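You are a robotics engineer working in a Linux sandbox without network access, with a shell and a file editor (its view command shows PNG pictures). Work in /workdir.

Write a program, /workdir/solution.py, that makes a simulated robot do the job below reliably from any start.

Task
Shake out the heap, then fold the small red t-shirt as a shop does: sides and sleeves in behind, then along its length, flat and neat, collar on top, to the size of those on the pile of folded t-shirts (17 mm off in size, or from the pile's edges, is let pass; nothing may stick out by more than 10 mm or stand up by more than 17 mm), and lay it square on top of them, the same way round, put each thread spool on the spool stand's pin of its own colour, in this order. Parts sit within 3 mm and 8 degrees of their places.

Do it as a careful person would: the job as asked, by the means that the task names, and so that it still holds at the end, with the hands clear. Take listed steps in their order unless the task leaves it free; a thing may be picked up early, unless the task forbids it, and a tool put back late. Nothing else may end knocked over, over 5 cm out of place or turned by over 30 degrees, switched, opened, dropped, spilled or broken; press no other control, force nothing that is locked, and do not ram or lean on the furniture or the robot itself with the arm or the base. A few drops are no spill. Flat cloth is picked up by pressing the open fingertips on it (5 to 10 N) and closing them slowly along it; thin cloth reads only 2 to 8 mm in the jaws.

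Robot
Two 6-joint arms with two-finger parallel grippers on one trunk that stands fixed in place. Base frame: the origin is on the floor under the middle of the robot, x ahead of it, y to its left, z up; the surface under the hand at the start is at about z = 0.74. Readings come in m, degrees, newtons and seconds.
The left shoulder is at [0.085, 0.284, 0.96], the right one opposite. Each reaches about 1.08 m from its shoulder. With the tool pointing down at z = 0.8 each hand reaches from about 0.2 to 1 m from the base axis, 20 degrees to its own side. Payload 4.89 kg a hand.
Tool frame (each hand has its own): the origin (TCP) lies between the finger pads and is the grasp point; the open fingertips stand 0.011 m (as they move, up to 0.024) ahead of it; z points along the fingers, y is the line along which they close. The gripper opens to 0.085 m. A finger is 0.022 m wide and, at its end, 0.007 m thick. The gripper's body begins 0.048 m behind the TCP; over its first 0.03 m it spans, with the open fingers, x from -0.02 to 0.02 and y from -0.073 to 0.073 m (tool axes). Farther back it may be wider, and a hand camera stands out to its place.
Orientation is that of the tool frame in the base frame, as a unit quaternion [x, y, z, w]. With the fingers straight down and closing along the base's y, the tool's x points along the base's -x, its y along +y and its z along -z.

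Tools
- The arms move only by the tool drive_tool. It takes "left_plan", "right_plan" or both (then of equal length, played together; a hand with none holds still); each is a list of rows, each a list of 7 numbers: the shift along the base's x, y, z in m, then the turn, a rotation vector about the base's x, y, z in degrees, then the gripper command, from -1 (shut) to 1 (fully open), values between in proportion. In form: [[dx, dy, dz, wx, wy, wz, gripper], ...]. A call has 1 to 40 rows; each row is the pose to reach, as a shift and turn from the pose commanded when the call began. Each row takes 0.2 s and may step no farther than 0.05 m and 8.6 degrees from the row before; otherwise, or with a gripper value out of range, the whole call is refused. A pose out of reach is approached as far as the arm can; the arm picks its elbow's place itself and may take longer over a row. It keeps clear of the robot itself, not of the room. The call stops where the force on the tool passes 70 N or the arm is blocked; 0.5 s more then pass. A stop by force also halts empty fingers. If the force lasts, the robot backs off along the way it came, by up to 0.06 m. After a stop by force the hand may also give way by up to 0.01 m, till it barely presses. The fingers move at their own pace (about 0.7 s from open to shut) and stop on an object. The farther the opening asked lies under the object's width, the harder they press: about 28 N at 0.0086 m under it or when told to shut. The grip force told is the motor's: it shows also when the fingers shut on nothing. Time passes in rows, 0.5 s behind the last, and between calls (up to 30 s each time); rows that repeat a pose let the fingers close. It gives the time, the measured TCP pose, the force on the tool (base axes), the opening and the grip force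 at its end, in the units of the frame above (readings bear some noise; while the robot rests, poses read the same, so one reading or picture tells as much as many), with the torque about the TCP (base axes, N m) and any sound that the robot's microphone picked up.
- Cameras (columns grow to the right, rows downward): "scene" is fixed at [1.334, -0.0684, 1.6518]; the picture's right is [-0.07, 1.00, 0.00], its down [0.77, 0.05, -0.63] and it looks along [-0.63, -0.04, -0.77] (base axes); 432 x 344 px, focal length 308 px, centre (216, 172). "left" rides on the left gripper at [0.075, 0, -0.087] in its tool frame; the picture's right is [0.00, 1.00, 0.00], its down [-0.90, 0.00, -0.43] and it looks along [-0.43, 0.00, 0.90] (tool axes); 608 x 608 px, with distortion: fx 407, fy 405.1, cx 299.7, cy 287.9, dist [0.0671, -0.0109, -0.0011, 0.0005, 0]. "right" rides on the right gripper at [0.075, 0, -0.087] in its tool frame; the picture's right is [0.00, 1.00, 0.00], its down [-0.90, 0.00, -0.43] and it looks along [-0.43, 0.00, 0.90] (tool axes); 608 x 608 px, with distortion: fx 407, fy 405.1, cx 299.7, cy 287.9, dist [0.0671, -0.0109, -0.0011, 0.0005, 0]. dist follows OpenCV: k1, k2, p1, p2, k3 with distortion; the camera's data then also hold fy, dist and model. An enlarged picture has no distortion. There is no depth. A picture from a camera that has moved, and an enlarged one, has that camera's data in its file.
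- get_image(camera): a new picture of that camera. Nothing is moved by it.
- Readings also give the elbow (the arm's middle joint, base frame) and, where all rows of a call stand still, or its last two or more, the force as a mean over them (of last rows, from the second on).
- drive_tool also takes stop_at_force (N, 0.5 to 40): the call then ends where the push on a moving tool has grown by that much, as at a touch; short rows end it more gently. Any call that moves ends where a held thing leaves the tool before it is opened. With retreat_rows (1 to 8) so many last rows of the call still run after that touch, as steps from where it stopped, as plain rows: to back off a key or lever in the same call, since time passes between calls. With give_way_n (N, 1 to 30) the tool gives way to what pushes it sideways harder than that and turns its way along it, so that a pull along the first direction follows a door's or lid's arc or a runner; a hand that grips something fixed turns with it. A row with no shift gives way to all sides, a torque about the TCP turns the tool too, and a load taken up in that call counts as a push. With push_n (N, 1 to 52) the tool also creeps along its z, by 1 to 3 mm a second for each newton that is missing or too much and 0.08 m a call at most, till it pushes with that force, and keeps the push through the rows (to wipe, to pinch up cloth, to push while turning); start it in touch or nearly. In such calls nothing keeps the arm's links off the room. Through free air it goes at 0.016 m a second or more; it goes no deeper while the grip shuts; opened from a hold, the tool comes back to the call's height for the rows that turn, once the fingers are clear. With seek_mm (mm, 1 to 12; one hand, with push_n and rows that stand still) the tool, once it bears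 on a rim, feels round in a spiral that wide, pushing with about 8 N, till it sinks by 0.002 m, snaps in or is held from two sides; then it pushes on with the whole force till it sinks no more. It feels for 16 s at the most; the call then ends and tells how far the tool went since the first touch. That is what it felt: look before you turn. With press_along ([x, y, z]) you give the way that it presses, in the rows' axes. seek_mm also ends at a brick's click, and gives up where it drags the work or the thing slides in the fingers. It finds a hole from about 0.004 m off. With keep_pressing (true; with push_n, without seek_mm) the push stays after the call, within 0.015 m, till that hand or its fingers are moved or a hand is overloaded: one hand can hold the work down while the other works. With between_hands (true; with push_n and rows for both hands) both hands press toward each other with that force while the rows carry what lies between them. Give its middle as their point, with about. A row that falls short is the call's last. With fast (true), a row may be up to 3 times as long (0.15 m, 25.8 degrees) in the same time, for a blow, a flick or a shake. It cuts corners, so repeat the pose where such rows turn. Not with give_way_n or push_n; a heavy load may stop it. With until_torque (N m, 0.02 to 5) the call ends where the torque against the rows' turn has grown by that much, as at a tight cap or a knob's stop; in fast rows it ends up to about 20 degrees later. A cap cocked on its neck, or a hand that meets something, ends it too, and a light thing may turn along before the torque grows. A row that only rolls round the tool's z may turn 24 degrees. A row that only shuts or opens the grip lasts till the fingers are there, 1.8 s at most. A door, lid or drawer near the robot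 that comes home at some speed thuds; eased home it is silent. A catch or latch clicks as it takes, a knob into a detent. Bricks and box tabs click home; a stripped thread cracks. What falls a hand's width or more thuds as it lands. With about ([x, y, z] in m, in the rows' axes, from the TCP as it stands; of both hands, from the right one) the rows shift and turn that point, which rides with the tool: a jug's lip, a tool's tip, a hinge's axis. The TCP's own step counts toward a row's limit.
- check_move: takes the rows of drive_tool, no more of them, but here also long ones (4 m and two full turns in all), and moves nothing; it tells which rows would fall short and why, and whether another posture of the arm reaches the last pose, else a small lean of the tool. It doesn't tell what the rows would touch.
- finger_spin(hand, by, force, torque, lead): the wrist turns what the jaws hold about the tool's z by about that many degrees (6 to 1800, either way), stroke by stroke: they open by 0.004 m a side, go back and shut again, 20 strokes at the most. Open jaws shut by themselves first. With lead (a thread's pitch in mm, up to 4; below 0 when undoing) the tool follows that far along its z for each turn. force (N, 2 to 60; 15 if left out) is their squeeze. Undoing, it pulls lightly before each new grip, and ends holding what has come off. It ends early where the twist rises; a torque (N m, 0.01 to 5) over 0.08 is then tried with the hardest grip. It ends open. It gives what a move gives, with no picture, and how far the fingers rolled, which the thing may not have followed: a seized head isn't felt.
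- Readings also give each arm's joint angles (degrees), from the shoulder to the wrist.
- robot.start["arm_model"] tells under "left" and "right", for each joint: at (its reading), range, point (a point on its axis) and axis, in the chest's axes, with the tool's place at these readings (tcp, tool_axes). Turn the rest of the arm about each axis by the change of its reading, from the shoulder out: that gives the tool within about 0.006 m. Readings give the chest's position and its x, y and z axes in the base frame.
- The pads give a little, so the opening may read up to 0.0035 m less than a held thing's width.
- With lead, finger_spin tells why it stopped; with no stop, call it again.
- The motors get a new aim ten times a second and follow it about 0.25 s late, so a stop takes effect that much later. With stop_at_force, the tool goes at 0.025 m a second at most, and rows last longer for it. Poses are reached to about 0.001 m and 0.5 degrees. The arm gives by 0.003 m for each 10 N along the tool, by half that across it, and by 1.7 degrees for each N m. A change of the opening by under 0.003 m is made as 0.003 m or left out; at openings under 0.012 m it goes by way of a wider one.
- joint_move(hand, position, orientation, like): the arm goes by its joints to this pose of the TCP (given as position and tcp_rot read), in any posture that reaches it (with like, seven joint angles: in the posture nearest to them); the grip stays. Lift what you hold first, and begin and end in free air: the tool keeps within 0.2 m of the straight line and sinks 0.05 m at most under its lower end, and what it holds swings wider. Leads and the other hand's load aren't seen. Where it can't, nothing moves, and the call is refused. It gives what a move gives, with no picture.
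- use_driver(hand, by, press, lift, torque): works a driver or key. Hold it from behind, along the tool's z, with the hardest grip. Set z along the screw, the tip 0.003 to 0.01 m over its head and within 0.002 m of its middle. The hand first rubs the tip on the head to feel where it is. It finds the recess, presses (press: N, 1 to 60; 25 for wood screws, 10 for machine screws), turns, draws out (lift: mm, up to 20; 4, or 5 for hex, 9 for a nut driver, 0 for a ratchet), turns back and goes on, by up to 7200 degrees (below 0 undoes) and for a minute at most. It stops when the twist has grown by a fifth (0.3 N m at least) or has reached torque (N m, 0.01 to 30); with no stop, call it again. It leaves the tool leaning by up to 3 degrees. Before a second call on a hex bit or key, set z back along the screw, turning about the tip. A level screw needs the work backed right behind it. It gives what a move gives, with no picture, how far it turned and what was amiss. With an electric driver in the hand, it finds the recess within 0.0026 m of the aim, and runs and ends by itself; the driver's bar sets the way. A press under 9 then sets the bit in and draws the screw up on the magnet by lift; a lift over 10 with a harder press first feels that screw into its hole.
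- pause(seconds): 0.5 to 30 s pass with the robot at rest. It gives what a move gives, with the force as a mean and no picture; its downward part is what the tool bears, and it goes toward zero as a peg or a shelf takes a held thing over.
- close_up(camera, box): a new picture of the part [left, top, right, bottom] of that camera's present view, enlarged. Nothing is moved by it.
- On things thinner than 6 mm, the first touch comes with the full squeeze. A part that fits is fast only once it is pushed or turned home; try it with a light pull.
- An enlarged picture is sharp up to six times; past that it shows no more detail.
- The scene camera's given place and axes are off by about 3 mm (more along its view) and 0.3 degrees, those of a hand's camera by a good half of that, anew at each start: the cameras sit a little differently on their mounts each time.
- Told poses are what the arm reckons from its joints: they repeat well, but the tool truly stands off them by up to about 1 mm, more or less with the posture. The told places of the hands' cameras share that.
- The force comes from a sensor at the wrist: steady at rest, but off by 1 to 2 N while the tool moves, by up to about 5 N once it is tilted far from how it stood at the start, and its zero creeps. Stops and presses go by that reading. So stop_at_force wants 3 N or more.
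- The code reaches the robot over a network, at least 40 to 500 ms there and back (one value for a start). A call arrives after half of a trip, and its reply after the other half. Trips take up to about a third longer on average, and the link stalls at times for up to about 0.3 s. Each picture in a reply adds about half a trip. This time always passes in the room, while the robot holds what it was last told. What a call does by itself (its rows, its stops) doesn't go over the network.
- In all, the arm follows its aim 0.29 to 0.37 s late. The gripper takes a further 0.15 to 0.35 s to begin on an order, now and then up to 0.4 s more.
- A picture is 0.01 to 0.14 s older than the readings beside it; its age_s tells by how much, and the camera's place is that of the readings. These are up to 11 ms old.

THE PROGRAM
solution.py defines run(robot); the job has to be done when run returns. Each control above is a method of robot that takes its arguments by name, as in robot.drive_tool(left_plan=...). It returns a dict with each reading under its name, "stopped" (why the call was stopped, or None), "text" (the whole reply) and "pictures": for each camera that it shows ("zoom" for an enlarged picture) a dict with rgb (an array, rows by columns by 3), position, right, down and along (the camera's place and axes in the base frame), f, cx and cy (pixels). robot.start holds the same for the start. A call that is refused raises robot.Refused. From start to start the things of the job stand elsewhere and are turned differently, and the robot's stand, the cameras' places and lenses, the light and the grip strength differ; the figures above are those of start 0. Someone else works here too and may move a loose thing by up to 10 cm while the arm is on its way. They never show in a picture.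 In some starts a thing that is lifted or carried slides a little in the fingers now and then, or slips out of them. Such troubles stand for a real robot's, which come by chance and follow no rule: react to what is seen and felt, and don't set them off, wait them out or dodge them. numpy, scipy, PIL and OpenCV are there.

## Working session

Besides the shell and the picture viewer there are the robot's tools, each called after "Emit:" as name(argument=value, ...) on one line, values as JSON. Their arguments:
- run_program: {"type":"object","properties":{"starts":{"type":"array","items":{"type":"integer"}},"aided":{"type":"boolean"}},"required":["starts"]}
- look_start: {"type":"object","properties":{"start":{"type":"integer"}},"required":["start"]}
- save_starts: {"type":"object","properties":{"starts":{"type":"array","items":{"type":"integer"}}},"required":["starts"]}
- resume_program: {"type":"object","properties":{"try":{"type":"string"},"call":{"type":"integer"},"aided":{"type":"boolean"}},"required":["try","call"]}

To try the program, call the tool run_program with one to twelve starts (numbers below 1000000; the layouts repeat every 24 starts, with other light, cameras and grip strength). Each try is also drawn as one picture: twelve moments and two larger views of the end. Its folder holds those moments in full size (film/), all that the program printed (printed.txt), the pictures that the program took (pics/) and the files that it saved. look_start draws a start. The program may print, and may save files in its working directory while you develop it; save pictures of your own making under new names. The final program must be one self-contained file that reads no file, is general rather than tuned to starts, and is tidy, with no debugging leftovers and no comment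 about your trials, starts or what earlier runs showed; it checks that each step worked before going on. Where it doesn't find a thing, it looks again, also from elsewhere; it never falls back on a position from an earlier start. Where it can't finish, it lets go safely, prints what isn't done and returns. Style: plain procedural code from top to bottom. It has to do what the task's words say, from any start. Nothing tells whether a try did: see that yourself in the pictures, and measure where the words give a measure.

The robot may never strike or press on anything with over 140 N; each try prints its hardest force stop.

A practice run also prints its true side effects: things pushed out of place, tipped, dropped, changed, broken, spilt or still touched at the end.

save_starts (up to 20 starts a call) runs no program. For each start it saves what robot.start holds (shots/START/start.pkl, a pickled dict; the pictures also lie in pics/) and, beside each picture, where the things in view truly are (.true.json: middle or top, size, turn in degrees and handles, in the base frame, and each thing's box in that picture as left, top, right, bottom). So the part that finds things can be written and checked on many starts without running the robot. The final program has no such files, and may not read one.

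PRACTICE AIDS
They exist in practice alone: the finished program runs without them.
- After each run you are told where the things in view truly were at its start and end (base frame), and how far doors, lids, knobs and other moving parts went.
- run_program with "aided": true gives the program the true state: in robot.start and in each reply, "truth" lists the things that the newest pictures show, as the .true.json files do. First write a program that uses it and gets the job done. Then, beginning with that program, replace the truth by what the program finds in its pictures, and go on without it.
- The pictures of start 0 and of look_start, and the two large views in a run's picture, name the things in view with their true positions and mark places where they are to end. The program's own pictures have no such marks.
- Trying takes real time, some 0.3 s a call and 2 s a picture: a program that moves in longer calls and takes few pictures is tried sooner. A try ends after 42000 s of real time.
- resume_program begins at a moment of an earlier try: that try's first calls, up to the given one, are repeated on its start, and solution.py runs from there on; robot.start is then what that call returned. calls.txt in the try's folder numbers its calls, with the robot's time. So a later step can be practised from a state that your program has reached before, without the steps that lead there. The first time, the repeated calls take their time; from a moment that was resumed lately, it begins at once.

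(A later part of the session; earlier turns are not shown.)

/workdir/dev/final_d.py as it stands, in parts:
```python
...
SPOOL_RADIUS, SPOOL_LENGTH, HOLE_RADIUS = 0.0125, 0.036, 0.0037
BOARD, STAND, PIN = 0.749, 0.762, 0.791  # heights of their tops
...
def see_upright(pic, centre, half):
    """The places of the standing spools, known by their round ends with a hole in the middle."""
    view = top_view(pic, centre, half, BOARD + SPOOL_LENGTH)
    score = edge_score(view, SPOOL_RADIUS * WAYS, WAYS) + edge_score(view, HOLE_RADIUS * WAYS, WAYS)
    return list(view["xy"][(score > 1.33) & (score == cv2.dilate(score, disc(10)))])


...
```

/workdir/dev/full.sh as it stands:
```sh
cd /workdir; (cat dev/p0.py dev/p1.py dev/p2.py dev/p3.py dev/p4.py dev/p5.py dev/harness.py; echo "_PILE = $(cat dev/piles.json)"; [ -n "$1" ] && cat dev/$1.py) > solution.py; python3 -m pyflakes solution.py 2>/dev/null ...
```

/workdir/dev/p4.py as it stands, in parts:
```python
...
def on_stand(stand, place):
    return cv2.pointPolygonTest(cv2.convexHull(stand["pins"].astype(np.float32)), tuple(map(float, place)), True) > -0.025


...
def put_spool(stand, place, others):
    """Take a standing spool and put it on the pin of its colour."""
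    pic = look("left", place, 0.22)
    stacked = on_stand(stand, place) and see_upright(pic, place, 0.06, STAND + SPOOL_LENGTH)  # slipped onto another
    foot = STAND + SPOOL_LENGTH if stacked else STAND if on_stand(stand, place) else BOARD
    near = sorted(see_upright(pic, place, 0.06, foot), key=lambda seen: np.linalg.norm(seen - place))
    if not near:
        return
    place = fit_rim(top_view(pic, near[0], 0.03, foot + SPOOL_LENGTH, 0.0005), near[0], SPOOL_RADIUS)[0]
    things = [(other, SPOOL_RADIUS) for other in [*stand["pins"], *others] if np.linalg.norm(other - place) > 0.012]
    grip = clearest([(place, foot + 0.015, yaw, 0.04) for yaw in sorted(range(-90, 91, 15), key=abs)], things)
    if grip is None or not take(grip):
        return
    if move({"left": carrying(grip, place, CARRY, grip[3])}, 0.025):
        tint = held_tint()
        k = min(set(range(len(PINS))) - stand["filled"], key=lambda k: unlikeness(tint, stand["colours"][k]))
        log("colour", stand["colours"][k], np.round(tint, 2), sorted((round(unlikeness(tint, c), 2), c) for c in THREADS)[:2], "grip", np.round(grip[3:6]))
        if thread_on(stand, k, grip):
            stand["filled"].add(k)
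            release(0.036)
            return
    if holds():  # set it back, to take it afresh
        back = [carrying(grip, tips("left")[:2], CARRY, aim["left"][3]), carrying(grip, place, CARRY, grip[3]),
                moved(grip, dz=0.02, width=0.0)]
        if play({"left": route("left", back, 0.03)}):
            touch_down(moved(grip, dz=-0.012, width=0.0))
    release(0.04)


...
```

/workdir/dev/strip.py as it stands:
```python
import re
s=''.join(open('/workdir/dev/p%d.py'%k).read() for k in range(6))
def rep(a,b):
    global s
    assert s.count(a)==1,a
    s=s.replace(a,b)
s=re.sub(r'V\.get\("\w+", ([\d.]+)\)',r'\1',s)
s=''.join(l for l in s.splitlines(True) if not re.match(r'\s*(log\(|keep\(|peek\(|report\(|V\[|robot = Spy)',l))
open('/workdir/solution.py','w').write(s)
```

```bash
cd /workdir && python3 - <<'E'
s=open('dev/p4.py').read()
a='''    stacked = on_stand(stand, place) and see_upright(pic, place, 0.06, STAND + SPOOL_LENGTH)  # slipped onto another
    foot = STAND + SPOOL_LENGTH if stacked else STAND if on_stand(stand, place) else BOARD
'''
b='''    foot = STAND if on_stand(stand, place) else BOARD
'''
assert a in s
open('dev/p4.py','w').write(s.replace(a,b))
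E
sh dev/full.sh && python3 dev/fake2.py 9 2>&1 | tail -12; cat dev/exp.py; python3 dev/strip.py; cp solution.py dev/final_e.py; diff dev/final_d.py dev/final_e.py; sh dev/full.sh exp
```

```text
Done.
9 ok 399.4 ["SPOILED the shirt lies off the pile's ed"]

do_shirt = lambda room: None
_thread_on = thread_on
_rng = np.random.default_rng()
def thread_on(stand, k, grip):
    dropped = V.setdefault("dropped", set())
    if k in dropped or _rng.random() < 0.45 - 0.07 * len(stand["filled"]):
        dropped.add(k)
        return _thread_on(stand, k, grip)
    dropped.add(k)
    above = moved(viewing("left", stand["pins"][k], 0.22), width=0.0)
    over = carrying(grip, stand["pins"][k], CARRY, 0.0)
    t = _rng.uniform(0.45, 1.38)
    move({"left": aim["left"] + t * (above - aim["left"]) if t < 1 else above + (t - 1) / 0.4 * (over - above)}, 0.03)
    log("DROP", stand["colours"][k], round(t, 2), np.round(tips("left"), 3))
    play({"left": [moved(aim["left"], width=0.035)]})
    play({"left": [moved(aim["left"], width=0.0)]})
    return False
1063,1064c1063,1064
< def unlikeness(tint, colour):
<     """How far a tint is from a thread's colour, which glare may pale and shade may deepen."""
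---
> def unlikeness(tint, colour, palest=0.85):
>     """How far a tint is from a thread's colour, which shade may deepen and glare may pale down to this share."""
1067c1067
<     share = np.clip((tint - grey) @ full / max(full @ full, 1e-6), 0.4, 1.6)
---
>     share = np.clip((tint - grey) @ full / max(full @ full, 1e-6), palest, 1.6)
1117c1117
< def see_upright(pic, centre, half):
---
> def see_upright(pic, centre, half, foot=BOARD):
1119c1119
<     view = top_view(pic, centre, half, BOARD + SPOOL_LENGTH)
---
>     view = top_view(pic, centre, half, foot + SPOOL_LENGTH)
1136c1136,1137
<     other = (np.hypot(red - np.clip(red, 0, 0.2), yellow) > 0.3) | (bright < 0.4 * np.median(bright[ground]))
---
>     dark = bright < 0.58 * cv2.morphologyEx(bright, cv2.MORPH_CLOSE, disc(18))
>     other = dark | (np.hypot(red - np.clip(red, 0, 0.2), yellow) > 0.3)
1184,1189c1185,1192
< def take(p, opening, size=2 * SPOOL_RADIUS):
<     """Shut the fingers on a spool at a pose. Where that fails they open and rise again."""
<     down = moved(p, width=opening)
<     play({"left": route("left", [moved(down, dz=0.075), moved(down, dz=0.035)])})
<     if touch_down(down):
<         play({"left": [moved(p, width=0.0)]})
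---
> def take(p, size=2 * SPOOL_RADIUS):
>     """Lower the open fingers to a pose and shut them on a spool. Where that fails they open and rise again."""
>     play({"left": route("left", [moved(p, dz=0.075), moved(p, dz=0.035)])})
>     free = touch_down(p)
>     if not free and tips("left")[2] < BOARD + 0.002:  # the tips have only met the board
>         free = move({"left": moved(aim["left"], dz=0.002)})
>     if free:
>         play({"left": [moved(aim["left"], width=0.0)]})
1192c1195
<     release(opening)
---
>     release(p[6])
1196,1197c1199,1200
< def clearest(place, grips, opening, things):
<     """Of the grips (yaw, height of the tips) the first whose fingers keep clear of things (place, radius)."""
---
> def clearest(grips, things):
>     """Of the grips (place and height of the tips, yaw, opening) the first that keeps clear of things (place, radius)."""
1199,1204c1202,1209
<         corners = [place + side * (opening / 2 + 0.005) * along(p[3] + 90) + edge * along(p[3])
<                    for side in (-1, 1) for edge in (-0.007, 0.007)]
<         return min([0.012] + [np.linalg.norm(corner - at) - radius for corner in corners for at, radius in things])
< 
<     poses = [tips_at(place, z, yaw, -lean * along(yaw)) for lean in sorted(range(-30, 41, 5), key=abs) for yaw, z in grips]
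<     return max((p for p in poses if reachable("left", p)), key=clearance, default=None)
---
>         place = (p[:3] + fingers(p) * tip_length(0.0))[:2]
>         marks = [place + side * (p[6] / 2 + 0.005) * along(p[3] + 90) + edge * along(p[3])
>                  for side in (-1, 1) for edge in (-0.007, 0, 0.007)]
>         return min([0.012] + [np.linalg.norm(mark - at) - radius for mark in marks for at, radius in things])
> 
>     poses = [moved(tips_at(place, z, yaw, -lean * along(yaw)), width=opening)
>              for lean in sorted(range(-30, 41, 5), key=abs) for place, z, yaw, opening in grips]
>     return max((p for p in poses if reachable("left", p)), key=lambda p: round(clearance(p), 4), default=None)
1233c1238
<         order = linear_sum_assignment([[unlikeness(tint, colour) for colour in THREADS] for tint in deepest])[1]
---
>         order = linear_sum_assignment([[unlikeness(tint, colour, 0.4) for colour in THREADS] for tint in deepest])[1]
1238c1243
< def look_over_spools(stand, centre):
---
> def look_over_spools(room, stand, offset):
1239a1245
>     centre = room["spools"] + offset
1251c1257
<         if pins is not None and len(others) == len(upright):
---
>         if pins is not None and not any(offset) and len(others) == len(upright):
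1263,1264c1269,1272
<     grips = [(wrap(axis + 90, 180), foot + 0.01), (wrap(axis, 180), foot + 0.006)]
<     grip = clearest(place, grips[by_sides:], 0.05, things)
---
>     grips = [(place, foot + 0.01, wrap(axis + 90, 180), SPOOL_LENGTH + 0.013)]
>     grips += [(place + shift * along(axis), foot + 0.006, wrap(axis, 180), 2 * SPOOL_RADIUS + 0.013)
>               for shift in ((0, 0.008, -0.008, 0.016, -0.016) if foot == STAND else (0,))]
>     grip = clearest(grips[by_sides:], things)
1267c1275
<     by_ends = grip[3] == grips[0][0]
---
>     by_ends = grip[3] == grips[0][2]
1269c1277
<     if not take(grip, size + 0.013, size):
---
>     if not take(grip, size):
1272c1280
<     brought = play({"left": route("left", [moved(grip, dz=0.065), moved(down, dz=0.08), moved(down, dz=0.03)], 0.03)})
---
>     brought = play({"left": route("left", [moved(aim["left"], dz=0.065), moved(down, dz=0.08), moved(down, dz=0.03)], 0.03)})
1275c1283
<     release(size + 0.013)
---
>     release(grip[6])
1291c1299
<     if not take(grip, 0.05):
---
>     if not take(moved(grip, width=0.05)):
1324c1332,1333
<     near = sorted(see_upright(pic, place, 0.06), key=lambda seen: np.linalg.norm(seen - place))
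---
>     foot = STAND if on_stand(stand, place) else BOARD
>     near = sorted(see_upright(pic, place, 0.06, foot), key=lambda seen: np.linalg.norm(seen - place))
1327c1336
<     place = fit_rim(top_view(pic, near[0], 0.03, BOARD + SPOOL_LENGTH, 0.0005), near[0], SPOOL_RADIUS)[0]
---
>     place = fit_rim(top_view(pic, near[0], 0.03, foot + SPOOL_LENGTH, 0.0005), near[0], SPOOL_RADIUS)[0]
1329,1331c1338,1339
<     z = (STAND if on_stand(stand, place) else BOARD) + 0.015
<     grip = clearest(place, [(yaw, z) for yaw in sorted(range(-90, 91, 15), key=abs)], 0.04, things)
<     if grip is None or not take(grip, 0.04):
---
>     grip = clearest([(place, foot + 0.015, yaw, 0.04) for yaw in sorted(range(-90, 91, 15), key=abs)], things)
>     if grip is None or not take(grip):
1342c1350
<                 moved(grip, dz=0.02)]
---
>                 moved(grip, dz=0.02, width=0.0)]
1344c1352
<             touch_down(moved(grip, dz=-0.012))
---
>             touch_down(moved(grip, dz=-0.012, width=0.0))
1347a1356,1381
> def take_off_pin(stand, k, others):
>     """Lift a spool off its pin by its top and stand it on the board, away from the others. Tells where."""
>     places = stand["pins"].mean(0) + [(x, y) for x in (-0.11, -0.16, -0.21) for y in (-0.04, 0.04)]
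>     place = max(places, key=lambda place: min(np.linalg.norm(place - other) for other in others))
>     if take(moved(tips_at(stand["pins"][k], STAND + 0.026), width=0.036)):
>         stand["filled"].remove(k)
>         way = [tips_at(stand["pins"][k], CARRY + 0.01), tips_at(place, CARRY + 0.01), tips_at(place, BOARD + 0.04)]
>         if play({"left": route("left", way, 0.02)}):
>             touch_down(tips_at(place, TABLE + 0.025))
>         release(0.04)
>     return place
> 
> 
> def find_on_stand(stand, others, offset):
>     """Middle and axis of a spool that lies between the pins, or None. The spools that hem it in are taken off."""
>     middle = stand["pins"].mean(0)
>     found = see_lying(look("left", middle + 0.2 * np.array(offset), 0.3), middle, 0.11, STAND)
>     if found is None:
>         return None
>     others, between = others + [found[0]], on_stand(stand, found[0])
>     for k in sorted(stand["filled"]):
>         if between and np.linalg.norm(stand["pins"][k] - found[0]) < 0.05:
>             others.append(take_off_pin(stand, k, others))
>     return see_lying(look("left", found[0], 0.24), found[0], 0.05, STAND if between else TABLE)
> 
> 
1351,1352c1385,1387
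<     for attempt in range(36):
<         upright, patches = look_over_spools(stand, room["spools"] + LOOKS[misses % len(LOOKS)])
---
>     for attempt in range(45):
>         offset, found = LOOKS[misses % len(LOOKS)], None
>         upright, patches = look_over_spools(room, stand, offset)
1356,1360c1391,1396
<         if upright:
<             place = min(upright, key=lambda place: np.linalg.norm(place - stand["pins"].mean(0)))
<             put_spool(stand, place, upright + patches)
<             continue
<         if patches:
---
>         if len(stand["filled"]) + len(upright + patches) < len(PINS):  # one that has slipped may lie between the pins
>             found = find_on_stand(stand, upright + patches, offset)
>         if upright and not found:
>             put_spool(stand, min(upright, key=lambda place: np.linalg.norm(place - stand["pins"].mean(0))), upright + patches)
>             misses = 0
>         elif patches and not found:
1363c1399
<         else:  # a spool that has slipped may lie between the pins
---
>         else:
1365,1366d1400
<             middle = stand["pins"].mean(0)
<             found = see_lying(look("left", middle, 0.3), middle, 0.11, STAND) if misses % len(LOOKS) == 1 else None
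1369c1403,1404
<             place = stand_up(room, stand, *found, patches, attempt % 3 == 2)
---
>             others = [place for place in upright + patches if np.linalg.norm(place - found[0]) > 0.02]
>             place = stand_up(room, stand, *found, others, attempt % 3 == 2)
1371c1406
<                 put_spool(stand, place, patches)
---
>                 put_spool(stand, place, others)
```

Emit:
run_program(starts=[13,8,2,5,17,20,23,10], aided=true)

```text
start 13: the program ran to its end; ended at 525 s after 254 calls; force stops 0; side effects: none; picture: runs/037_start13/film.png
truly, at the start (base frame, m): small red t-shirt middle [0.929, -0.276, 0.772], its own corners (two of the hem, then the upper outer ends) [[0.851, -0.262, 0.741], [0.923, -0.271, 0.741], [0.954, -0.384, 0.741], [0.894, -0.189, 0.741]], the middle of its top edge [1.006, -0.318, 0.745], 21% lying open; red thread spool middle [0.528, 0.39, 0.767], turned 23.0 degrees; orange thread spool middle [0.627, 0.334, 0.767], turned 90.0 degrees; yellow thread spool middle [0.588, 0.466, 0.767], turned 94.0 degrees; green thread spool middle [0.518, 0.334, 0.767], turned 90.0 degrees; blue thread spool middle [0.456, 0.467, 0.752], turned 97.0 degrees; purple thread spool middle [0.627, 0.446, 0.767], turned 90.0 degrees; black thread spool middle [0.573, 0.39, 0.767], turned 90.0 degrees; grey sewing board middle [0.655, 0.39, 0.744], turned -90.0 degrees; spool stand middle [0.747, 0.39, 0.77], turned -90.0 degrees; folded t-shirt middle [0.655, -0.317, 0.771], turned -119.0 degrees; folded t-shirt middle [0.663, -0.314, 0.75], turned -122.0 degrees
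truly, at the end (base frame, m): small red t-shirt middle [0.929, -0.276, 0.772], its own corners (two of the hem, then the upper outer ends) [[0.851, -0.262, 0.741], [0.923, -0.271, 0.741], [0.954, -0.384, 0.741], [0.894, -0.189, 0.741]], the middle of its top edge [1.006, -0.318, 0.745], 21% lying open; red thread spool middle [0.707, 0.445, 0.781], turned 153.0 degrees; orange thread spool middle [0.707, 0.39, 0.781], turned 90.0 degrees; yellow thread spool middle [0.707, 0.337, 0.781], turned 63.0 degrees; green thread spool middle [0.747, 0.417, 0.781], turned 136.0 degrees; blue thread spool middle [0.748, 0.363, 0.781], turned -175.0 degrees; purple thread spool middle [0.787, 0.444, 0.781], turned 90.0 degrees; black thread spool middle [0.788, 0.336, 0.781], turned -65.0 degrees; grey sewing board middle [0.655, 0.39, 0.744], turned -90.0 degrees; spool stand middle [0.747, 0.39, 0.77], turned -90.0 degrees; folded t-shirt middle [0.655, -0.317, 0.771], turned -119.0 degrees; folded t-shirt middle [0.663, -0.314, 0.75], turned -122.0 degrees
Done.

start 8: the program ran to its end; ended at 338 s after 172 calls; force stops 0; side effects: none; picture: runs/037_start8/film.png
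truly, at the start (base frame, m): small red t-shirt middle [1.026, -0.41, 0.772], its own corners (two of the hem, then the upper outer ends) [[0.951, -0.437, 0.741], [1.019, -0.409, 0.741], [1.101, -0.491, 0.741], [0.952, -0.351, 0.741]], the middle of its top edge [1.113, -0.409, 0.745], 20% lying open; red thread spool middle [0.546, 0.28, 0.767], turned 31.0 degrees; orange thread spool middle [0.682, 0.164, 0.758], turned -25.0 degrees; yellow thread spool middle [0.632, 0.368, 0.767], turned -9.0 degrees; green thread spool middle [0.541, 0.213, 0.767], turned 66.0 degrees; blue thread spool middle [0.564, 0.333, 0.767], turned 93.0 degrees; purple thread spool middle [0.677, 0.346, 0.767], turned 90.0 degrees; black thread spool middle [0.622, 0.269, 0.767], turned 128.0 degrees; grey sewing board middle [0.705, 0.29, 0.744], turned -90.0 degrees; spool stand middle [0.797, 0.29, 0.77], turned -90.0 degrees; folded t-shirt middle [0.666, -0.422, 0.771], turned -107.0 degrees; folded t-shirt middle [0.675, -0.421, 0.75], turned -109.0 degrees
truly, at the end (base frame, m): small red t-shirt middle [1.026, -0.41, 0.772], its own corners (two of the hem, then the upper outer ends) [[0.951, -0.437, 0.741], [1.019, -0.409, 0.741], [1.101, -0.491, 0.741], [0.952, -0.351, 0.741]], the middle of its top edge [1.113, -0.409, 0.745], 20% lying open; red thread spool middle [0.755, 0.344, 0.781], turned 1.0 degrees; orange thread spool middle [0.757, 0.291, 0.781], turned -25.0 degrees; yellow thread spool middle [0.757, 0.236, 0.781], turned 105.0 degrees; green thread spool middle [0.796, 0.318, 0.781], turned 70.0 degrees; blue thread spool middle [0.796, 0.264, 0.781], turned 93.0 degrees; purple thread spool middle [0.837, 0.345, 0.781], turned 111.0 degrees; black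 thread spool middle [0.837, 0.236, 0.781], turned 93.0 degrees; grey sewing board middle [0.705, 0.29, 0.744], turned -90.0 degrees; spool stand middle [0.796, 0.29, 0.77], turned -90.0 degrees; folded t-shirt middle [0.666, -0.422, 0.771], turned -107.0 degrees; folded t-shirt middle [0.675, -0.421, 0.75], turned -109.0 degrees
Done.

start 2: the program ran to its end; ended at 470 s after 286 calls; force stops 0; side effects: none; picture: runs/037_start2/film.png
truly, at the start (base frame, m): small red t-shirt middle [0.798, -0.351, 0.772], its own corners (two of the hem, then the upper outer ends) [[0.724, -0.322, 0.741], [0.794, -0.345, 0.741], [0.803, -0.461, 0.741], [0.78, -0.258, 0.741]], the middle of its top edge [0.866, -0.406, 0.745], 20% lying open; red thread spool middle [0.346, 0.407, 0.767], turned -92.0 degrees; orange thread spool middle [0.477, 0.334, 0.767], turned 90.0 degrees; yellow thread spool middle [0.423, 0.446, 0.767], turned 90.0 degrees; green thread spool middle [0.311, 0.328, 0.752], turned -89.0 degrees; blue thread spool middle [0.345, 0.495, 0.752], turned 12.0 degrees; purple thread spool middle [0.477, 0.446, 0.767], turned 90.0 degrees; black thread spool middle [0.455, 0.378, 0.767], turned 111.0 degrees; spool stand middle [0.597, 0.39, 0.77], turned -90.0 degrees; grey sewing board middle [0.505, 0.39, 0.744], turned -90.0 degrees
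truly, at the end (base frame, m): small red t-shirt middle [0.798, -0.351, 0.772], its own corners (two of the hem, then the upper outer ends) [[0.724, -0.322, 0.741], [0.794, -0.345, 0.741], [0.803, -0.461, 0.741], [0.78, -0.258, 0.741]], the middle of its top edge [0.866, -0.406, 0.745], 20% lying open; red thread spool middle [0.558, 0.443, 0.781], turned -95.0 degrees; orange thread spool middle [0.559, 0.389, 0.781], turned 109.0 degrees; yellow thread spool middle [0.558, 0.335, 0.781], turned 90.0 degrees; green thread spool middle [0.599, 0.416, 0.781], turned 72.0 degrees; blue thread spool middle [0.598, 0.362, 0.781], turned 136.0 degrees; purple thread spool middle [0.638, 0.443, 0.781], turned -96.0 degrees; black thread spool middle [0.638, 0.335, 0.781], turned 127.0 degrees; folded t-shirt middle [0.492, -0.361, 0.771], turned -95.0 degrees; grey sewing board middle [0.505, 0.39, 0.744], turned -90.0 degrees; spool stand middle [0.598, 0.389, 0.77], turned -90.0 degrees; folded t-shirt middle [0.502, -0.363, 0.75], turned -98.0 degrees
Done.

start 5: the program ran to its end; ended at 694 s after 377 calls; force stops 0; side effects: none; picture: runs/037_start5/film.png
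truly, at the start (base frame, m): small red t-shirt middle [0.797, -0.331, 0.772], its own corners (two of the hem, then the upper outer ends) [[0.72, -0.311, 0.741], [0.791, -0.326, 0.741], [0.814, -0.44, 0.741], [0.767, -0.241, 0.741]], the middle of its top edge [0.87, -0.378, 0.745], 21% lying open; red thread spool middle [0.341, 0.349, 0.767], turned 38.0 degrees; orange thread spool middle [0.475, 0.268, 0.752], turned -11.0 degrees; yellow thread spool middle [0.423, 0.446, 0.767], turned 90.0 degrees; green thread spool middle [0.316, 0.28, 0.752], turned 130.0 degrees; blue thread spool middle [0.345, 0.465, 0.767], turned -18.0 degrees; purple thread spool middle [0.477, 0.446, 0.767], turned 90.0 degrees; black thread spool middle [0.423, 0.39, 0.767], turned 90.0 degrees; spool stand middle [0.597, 0.39, 0.77], turned -90.0 degrees; grey sewing board middle [0.505, 0.39, 0.744], turned -90.0 degrees; folded t-shirt middle [0.52, -0.34, 0.771], turned -81.0 degrees; folded t-shirt middle [0.531, -0.329, 0.75], turned -84.0 degrees
truly, at the end (base frame, m): small red t-shirt middle [0.797, -0.331, 0.772], its own corners (two of the hem, then the upper outer ends) [[0.72, -0.311, 0.741], [0.791, -0.326, 0.741], [0.814, -0.44, 0.741], [0.767, -0.241, 0.741]], the middle of its top edge [0.87, -0.378, 0.745], 21% lying open; red thread spool middle [0.557, 0.444, 0.781], turned -144.0 degrees; orange thread spool middle [0.557, 0.39, 0.781], turned -47.0 degrees; yellow thread spool middle [0.558, 0.337, 0.781], turned 90.0 degrees; green thread spool middle [0.597, 0.417, 0.781], turned -180.0 degrees; blue thread spool middle [0.597, 0.363, 0.781], turned 72.0 degrees; purple thread spool middle [0.637, 0.444, 0.781], turned 97.0 degrees; black thread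 spool middle [0.638, 0.336, 0.781], turned -142.0 degrees; folded t-shirt middle [0.52, -0.34, 0.771], turned -81.0 degrees; grey sewing board middle [0.505, 0.39, 0.744], turned -90.0 degrees; spool stand middle [0.597, 0.39, 0.77], turned -90.0 degrees; folded t-shirt middle [0.531, -0.329, 0.75], turned -84.0 degrees
Done.

start 17: the program ran to its end; ended at 688 s after 344 calls; force stops 0; side effects: none; picture: runs/037_start17/film.png
truly, at the start (base frame, m): small red t-shirt middle [0.778, -0.371, 0.772], its own corners (two of the hem, then the upper outer ends) [[0.7, -0.387, 0.741], [0.77, -0.369, 0.741], [0.841, -0.462, 0.741], [0.712, -0.303, 0.741]], the middle of its top edge [0.864, -0.382, 0.745], 20% lying open; red thread spool middle [0.368, 0.39, 0.767], turned 90.0 degrees; orange thread spool middle [0.558, 0.269, 0.758], turned -118.0 degrees; yellow thread spool middle [0.412, 0.463, 0.767], turned -152.0 degrees; green thread spool middle [0.327, 0.311, 0.758], turned 102.0 degrees; blue thread spool middle [0.368, 0.446, 0.767], turned 90.0 degrees; purple thread spool middle [0.477, 0.446, 0.767], turned 90.0 degrees; black thread spool middle [0.432, 0.364, 0.767], turned -131.0 degrees; grey sewing board middle [0.505, 0.39, 0.744], turned -90.0 degrees; spool stand middle [0.597, 0.39, 0.77], turned -90.0 degrees; folded t-shirt middle [0.486, -0.348, 0.771], turned -89.0 degrees
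truly, at the end (base frame, m): small red t-shirt middle [0.778, -0.371, 0.772], its own corners (two of the hem, then the upper outer ends) [[0.7, -0.387, 0.741], [0.77, -0.369, 0.741], [0.841, -0.462, 0.741], [0.712, -0.303, 0.741]], the middle of its top edge [0.864, -0.382, 0.745], 20% lying open; red thread spool middle [0.557, 0.444, 0.781], turned 143.0 degrees; orange thread spool middle [0.557, 0.39, 0.781], turned -121.0 degrees; yellow thread spool middle [0.556, 0.335, 0.781], turned 144.0 degrees; green thread spool middle [0.596, 0.416, 0.781], turned -106.0 degrees; blue thread spool middle [0.596, 0.363, 0.781], turned 107.0 degrees; purple thread spool middle [0.636, 0.443, 0.781], turned 144.0 degrees; black thread spool middle [0.636, 0.336, 0.781], turned -132.0 degrees; folded t-shirt middle [0.486, -0.348, 0.771], turned -89.0 degrees; grey sewing board middle [0.505, 0.39, 0.744], turned -90.0 degrees; spool stand middle [0.597, 0.39, 0.77], turned -90.0 degrees; folded t-shirt middle [0.496, -0.344, 0.75], turned -91.0 degrees
Done.

start 20: the program ran to its end; ended at 355 s after 219 calls; force stops 0; side effects: none; picture: runs/037_start20/film.png
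truly, at the start (base frame, m): small red t-shirt middle [0.741, -0.751, 0.772], its own corners (two of the hem, then the upper outer ends) [[0.667, -0.779, 0.741], [0.734, -0.75, 0.741], [0.818, -0.831, 0.741], [0.666, -0.694, 0.741]], the middle of its top edge [0.828, -0.748, 0.745], 21% lying open; red thread spool middle [0.318, 0.04, 0.767], turned 90.0 degrees; orange thread spool middle [0.506, -0.071, 0.758], turned -130.0 degrees; yellow thread spool middle [0.373, 0.096, 0.767], turned 90.0 degrees; green thread spool middle [0.291, -0.012, 0.767], turned 158.0 degrees; blue thread spool middle [0.311, 0.109, 0.767], turned -151.0 degrees; purple thread spool middle [0.427, 0.096, 0.767], turned 90.0 degrees; black thread spool middle [0.407, 0.048, 0.767], turned -8.0 degrees; spool stand middle [0.547, 0.04, 0.77], turned -90.0 degrees; grey sewing board middle [0.455, 0.04, 0.744], turned -90.0 degrees; folded t-shirt middle [0.39, -0.686, 0.771], turned -76.0 degrees; folded t-shirt middle [0.4, -0.673, 0.75], turned -79.0 degrees
truly, at the end (base frame, m): small red t-shirt middle [0.741, -0.751, 0.772], its own corners (two of the hem, then the upper outer ends) [[0.667, -0.779, 0.741], [0.734, -0.75, 0.741], [0.818, -0.831, 0.741], [0.666, -0.694, 0.741]], the middle of its top edge [0.828, -0.748, 0.745], 21% lying open; red thread spool middle [0.506, 0.094, 0.781], turned 90.0 degrees; orange thread spool middle [0.508, 0.04, 0.781], turned -130.0 degrees; yellow thread spool middle [0.506, -0.013, 0.781], turned 51.0 degrees; green thread spool middle [0.548, 0.068, 0.781], turned 50.0 degrees; blue thread spool middle [0.547, 0.013, 0.781], turned -150.0 degrees; purple thread spool middle [0.586, 0.094, 0.781], turned -130.0 degrees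; black thread spool middle [0.587, -0.013, 0.781], turned 160.0 degrees; folded t-shirt middle [0.39, -0.686, 0.771], turned -76.0 degrees; grey sewing board middle [0.455, 0.04, 0.744], turned -90.0 degrees; spool stand middle [0.547, 0.04, 0.77], turned -90.0 degrees; folded t-shirt middle [0.4, -0.673, 0.75], turned -79.0 degrees
Done.

start 23: the program ran to its end; ended at 506 s after 292 calls; force stops 0; side effects: none; picture: runs/037_start23/film.png
truly, at the start (base frame, m): small red t-shirt middle [0.815, -0.32, 0.772], its own corners (two of the hem, then the upper outer ends) [[0.736, -0.323, 0.741], [0.809, -0.316, 0.741], [0.862, -0.42, 0.741], [0.762, -0.242, 0.741]], the middle of its top edge [0.899, -0.344, 0.745], 21% lying open; red thread spool middle [0.342, 0.384, 0.767], turned 179.0 degrees; orange thread spool middle [0.432, 0.261, 0.758], turned -168.0 degrees; yellow thread spool middle [0.423, 0.446, 0.767], turned 90.0 degrees; green thread spool middle [0.362, 0.31, 0.767], turned 7.0 degrees; blue thread spool middle [0.346, 0.446, 0.767], turned 119.0 degrees; purple thread spool middle [0.501, 0.451, 0.767], turned -118.0 degrees; black thread spool middle [0.413, 0.359, 0.767], turned -105.0 degrees; spool stand middle [0.597, 0.39, 0.77], turned -90.0 degrees; grey sewing board middle [0.505, 0.39, 0.744], turned -90.0 degrees; folded t-shirt middle [0.51, -0.337, 0.771], turned -107.0 degrees
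truly, at the end (base frame, m): small red t-shirt middle [0.815, -0.32, 0.772], its own corners (two of the hem, then the upper outer ends) [[0.736, -0.323, 0.741], [0.809, -0.316, 0.741], [0.862, -0.42, 0.741], [0.762, -0.242, 0.741]], the middle of its top edge [0.899, -0.344, 0.745], 21% lying open; red thread spool middle [0.557, 0.445, 0.781], turned -144.0 degrees; orange thread spool middle [0.557, 0.391, 0.781], turned -169.0 degrees; yellow thread spool middle [0.557, 0.336, 0.781], turned 90.0 degrees; green thread spool middle [0.597, 0.417, 0.781], turned 72.0 degrees; blue thread spool middle [0.598, 0.363, 0.781], turned 118.0 degrees; purple thread spool middle [0.637, 0.445, 0.781], turned 36.0 degrees; black thread spool middle [0.639, 0.336, 0.781], turned 144.0 degrees; folded t-shirt middle [0.51, -0.337, 0.771], turned -107.0 degrees; grey sewing board middle [0.505, 0.39, 0.744], turned -90.0 degrees; spool stand middle [0.597, 0.39, 0.77], turned -90.0 degrees; folded t-shirt middle [0.52, -0.336, 0.75], turned -109.0 degrees
Done.

start 10: the program ran to its end; ended at 554 s after 307 calls; force stops 0; side effects: none; picture: runs/037_start10/film.png
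truly, at the start (base frame, m): small red t-shirt middle [0.926, -0.414, 0.772], its own corners (two of the hem, then the upper outer ends) [[0.848, -0.427, 0.741], [0.919, -0.412, 0.741], [0.985, -0.508, 0.741], [0.864, -0.343, 0.741]], the middle of its top edge [1.012, -0.429, 0.745], 21% lying open; red thread spool middle [0.468, 0.34, 0.767], turned 90.0 degrees; orange thread spool middle [0.517, 0.215, 0.758], turned 126.0 degrees; yellow thread spool middle [0.523, 0.455, 0.752], turned -170.0 degrees; green thread spool middle [0.43, 0.222, 0.752], turned -18.0 degrees; blue thread spool middle [0.481, 0.398, 0.767], turned -97.0 degrees; purple thread spool middle [0.577, 0.396, 0.767], turned 90.0 degrees; black thread spool middle [0.514, 0.29, 0.767], turned -142.0 degrees; grey sewing board middle [0.605, 0.34, 0.744], turned -90.0 degrees; spool stand middle [0.697, 0.34, 0.77], turned -90.0 degrees; folded t-shirt middle [0.577, -0.367, 0.771], turned -82.0 degrees; folded t-shirt middle [0.589, -0.357, 0.75], turned -85.0 degrees
truly, at the end (base frame, m): small red t-shirt middle [0.926, -0.414, 0.772], its own corners (two of the hem, then the upper outer ends) [[0.848, -0.427, 0.741], [0.919, -0.412, 0.741], [0.985, -0.508, 0.741], [0.864, -0.343, 0.741]], the middle of its top edge [1.012, -0.429, 0.745], 21% lying open; red thread spool middle [0.658, 0.394, 0.781], turned -37.0 degrees; orange thread spool middle [0.657, 0.34, 0.781], turned 126.0 degrees; yellow thread spool middle [0.657, 0.286, 0.781], turned -108.0 degrees; green thread spool middle [0.696, 0.366, 0.781], turned 70.0 degrees; blue thread spool middle [0.697, 0.312, 0.781], turned -73.0 degrees; purple thread spool middle [0.737, 0.394, 0.781], turned -145.0 degrees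; black thread spool middle [0.737, 0.286, 0.781], turned -143.0 degrees; grey sewing board middle [0.605, 0.34, 0.744], turned -90.0 degrees; spool stand middle [0.697, 0.34, 0.77], turned -90.0 degrees; folded t-shirt middle [0.577, -0.367, 0.771], turned -82.0 degrees; folded t-shirt middle [0.589, -0.357, 0.75], turned -85.0 degrees
Done.
```

```bash
cd /workdir && grep -c DROP runs/037_start*/printed.txt | tr '\n' ' '; python3 dev/strip.py; cmp solution.py dev/final_e.py; grep -nE "V\.|V\[|log\(\"|peek|truth|keep\(|open\(" solution.py; python3 -m pyflakes solution.py 2>/dev/null; python3 -c "import ast;ast.parse(open('solution.py').read())"; md5sum solution.py; wc -l solution.py; tail -45 solution.py
```

```text
runs/037_start10/printed.txt:0 runs/037_start13/printed.txt:0 runs/037_start17/printed.txt:0 runs/037_start2/printed.txt:0 runs/037_start20/printed.txt:0 runs/037_start23/printed.txt:0 runs/037_start5/printed.txt:0 runs/037_start8/printed.txt:0 a4f52cbcd081d5d639d034e8248a1056  solution.py
1443 solution.py
        else:
            misses += 1
        if found:
            misses, blanks = 0, [blank for blank in blanks if np.linalg.norm(blank - found[0]) > 0.04]
            others = [place for place in upright + patches if np.linalg.norm(place - found[0]) > 0.02]
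            place = stand_up(room, stand, *found, others, attempt % 3 == 2)
            if place is not None:
                put_spool(stand, place, others)
    missing = [colour for k, colour in enumerate(stand["colours"]) if k not in stand["filled"]]
    raise Stuck("these spools are not on their pins: " + ", ".join(missing))


# ---------------------------------------------------------------- the job

def give_up(room):
    """Put down whatever the hands still hold."""
    if aim["left"][6] == 0 and (holds() or holds(SPOOL_LENGTH)):
        spot = (room["collar"][0] + 0.1, room["left"] - 0.15)
        move({"left": tips_at(spot, CARRY)}, 0.03)
        touch_down(tips_at(spot, TABLE + 0.001))
        release(0.05)
    set_down(room)


def run(the_robot):
    global robot
    robot = the_robot
    for memory in (aim, base, camera_shift):
        memory.clear()
    note(robot.start)
    for hand in HANDS:
        aim[hand] = measured(hand)
        base[hand] = np.array(reading["chest position"]) + [0.06, 0.42 * SIDE[hand], 0]
    to_do, room = ["the red shirt folded on the pile", "the spools on their pins"], None
    try:
        room = survey()
        do_shirt(room)
        to_do.pop(0)
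        move(room["rest"])
        put_spools(room)
        print("Done.")
    except (Stuck, robot.Refused) as why:
        print("Not done: %s (%s)." % (", ".join(to_do), why))
        if room:
            give_up(room)
```

```bash
cd /workdir && ls runs/037_start13; for d in runs/037_start*; do echo -n "$d: "; cat $d/*.txt $d/*/*.txt 2>/dev/null | grep -c DROP; done
```

```text
calls.txt
film
film.png
log.txt
pics
printed.txt
solution.py
runs/037_start10: 5
runs/037_start13: 5
runs/037_start17: 5
runs/037_start2: 4
runs/037_start20: 4
runs/037_start23: 5
runs/037_start5: 4
runs/037_start8: 3
```

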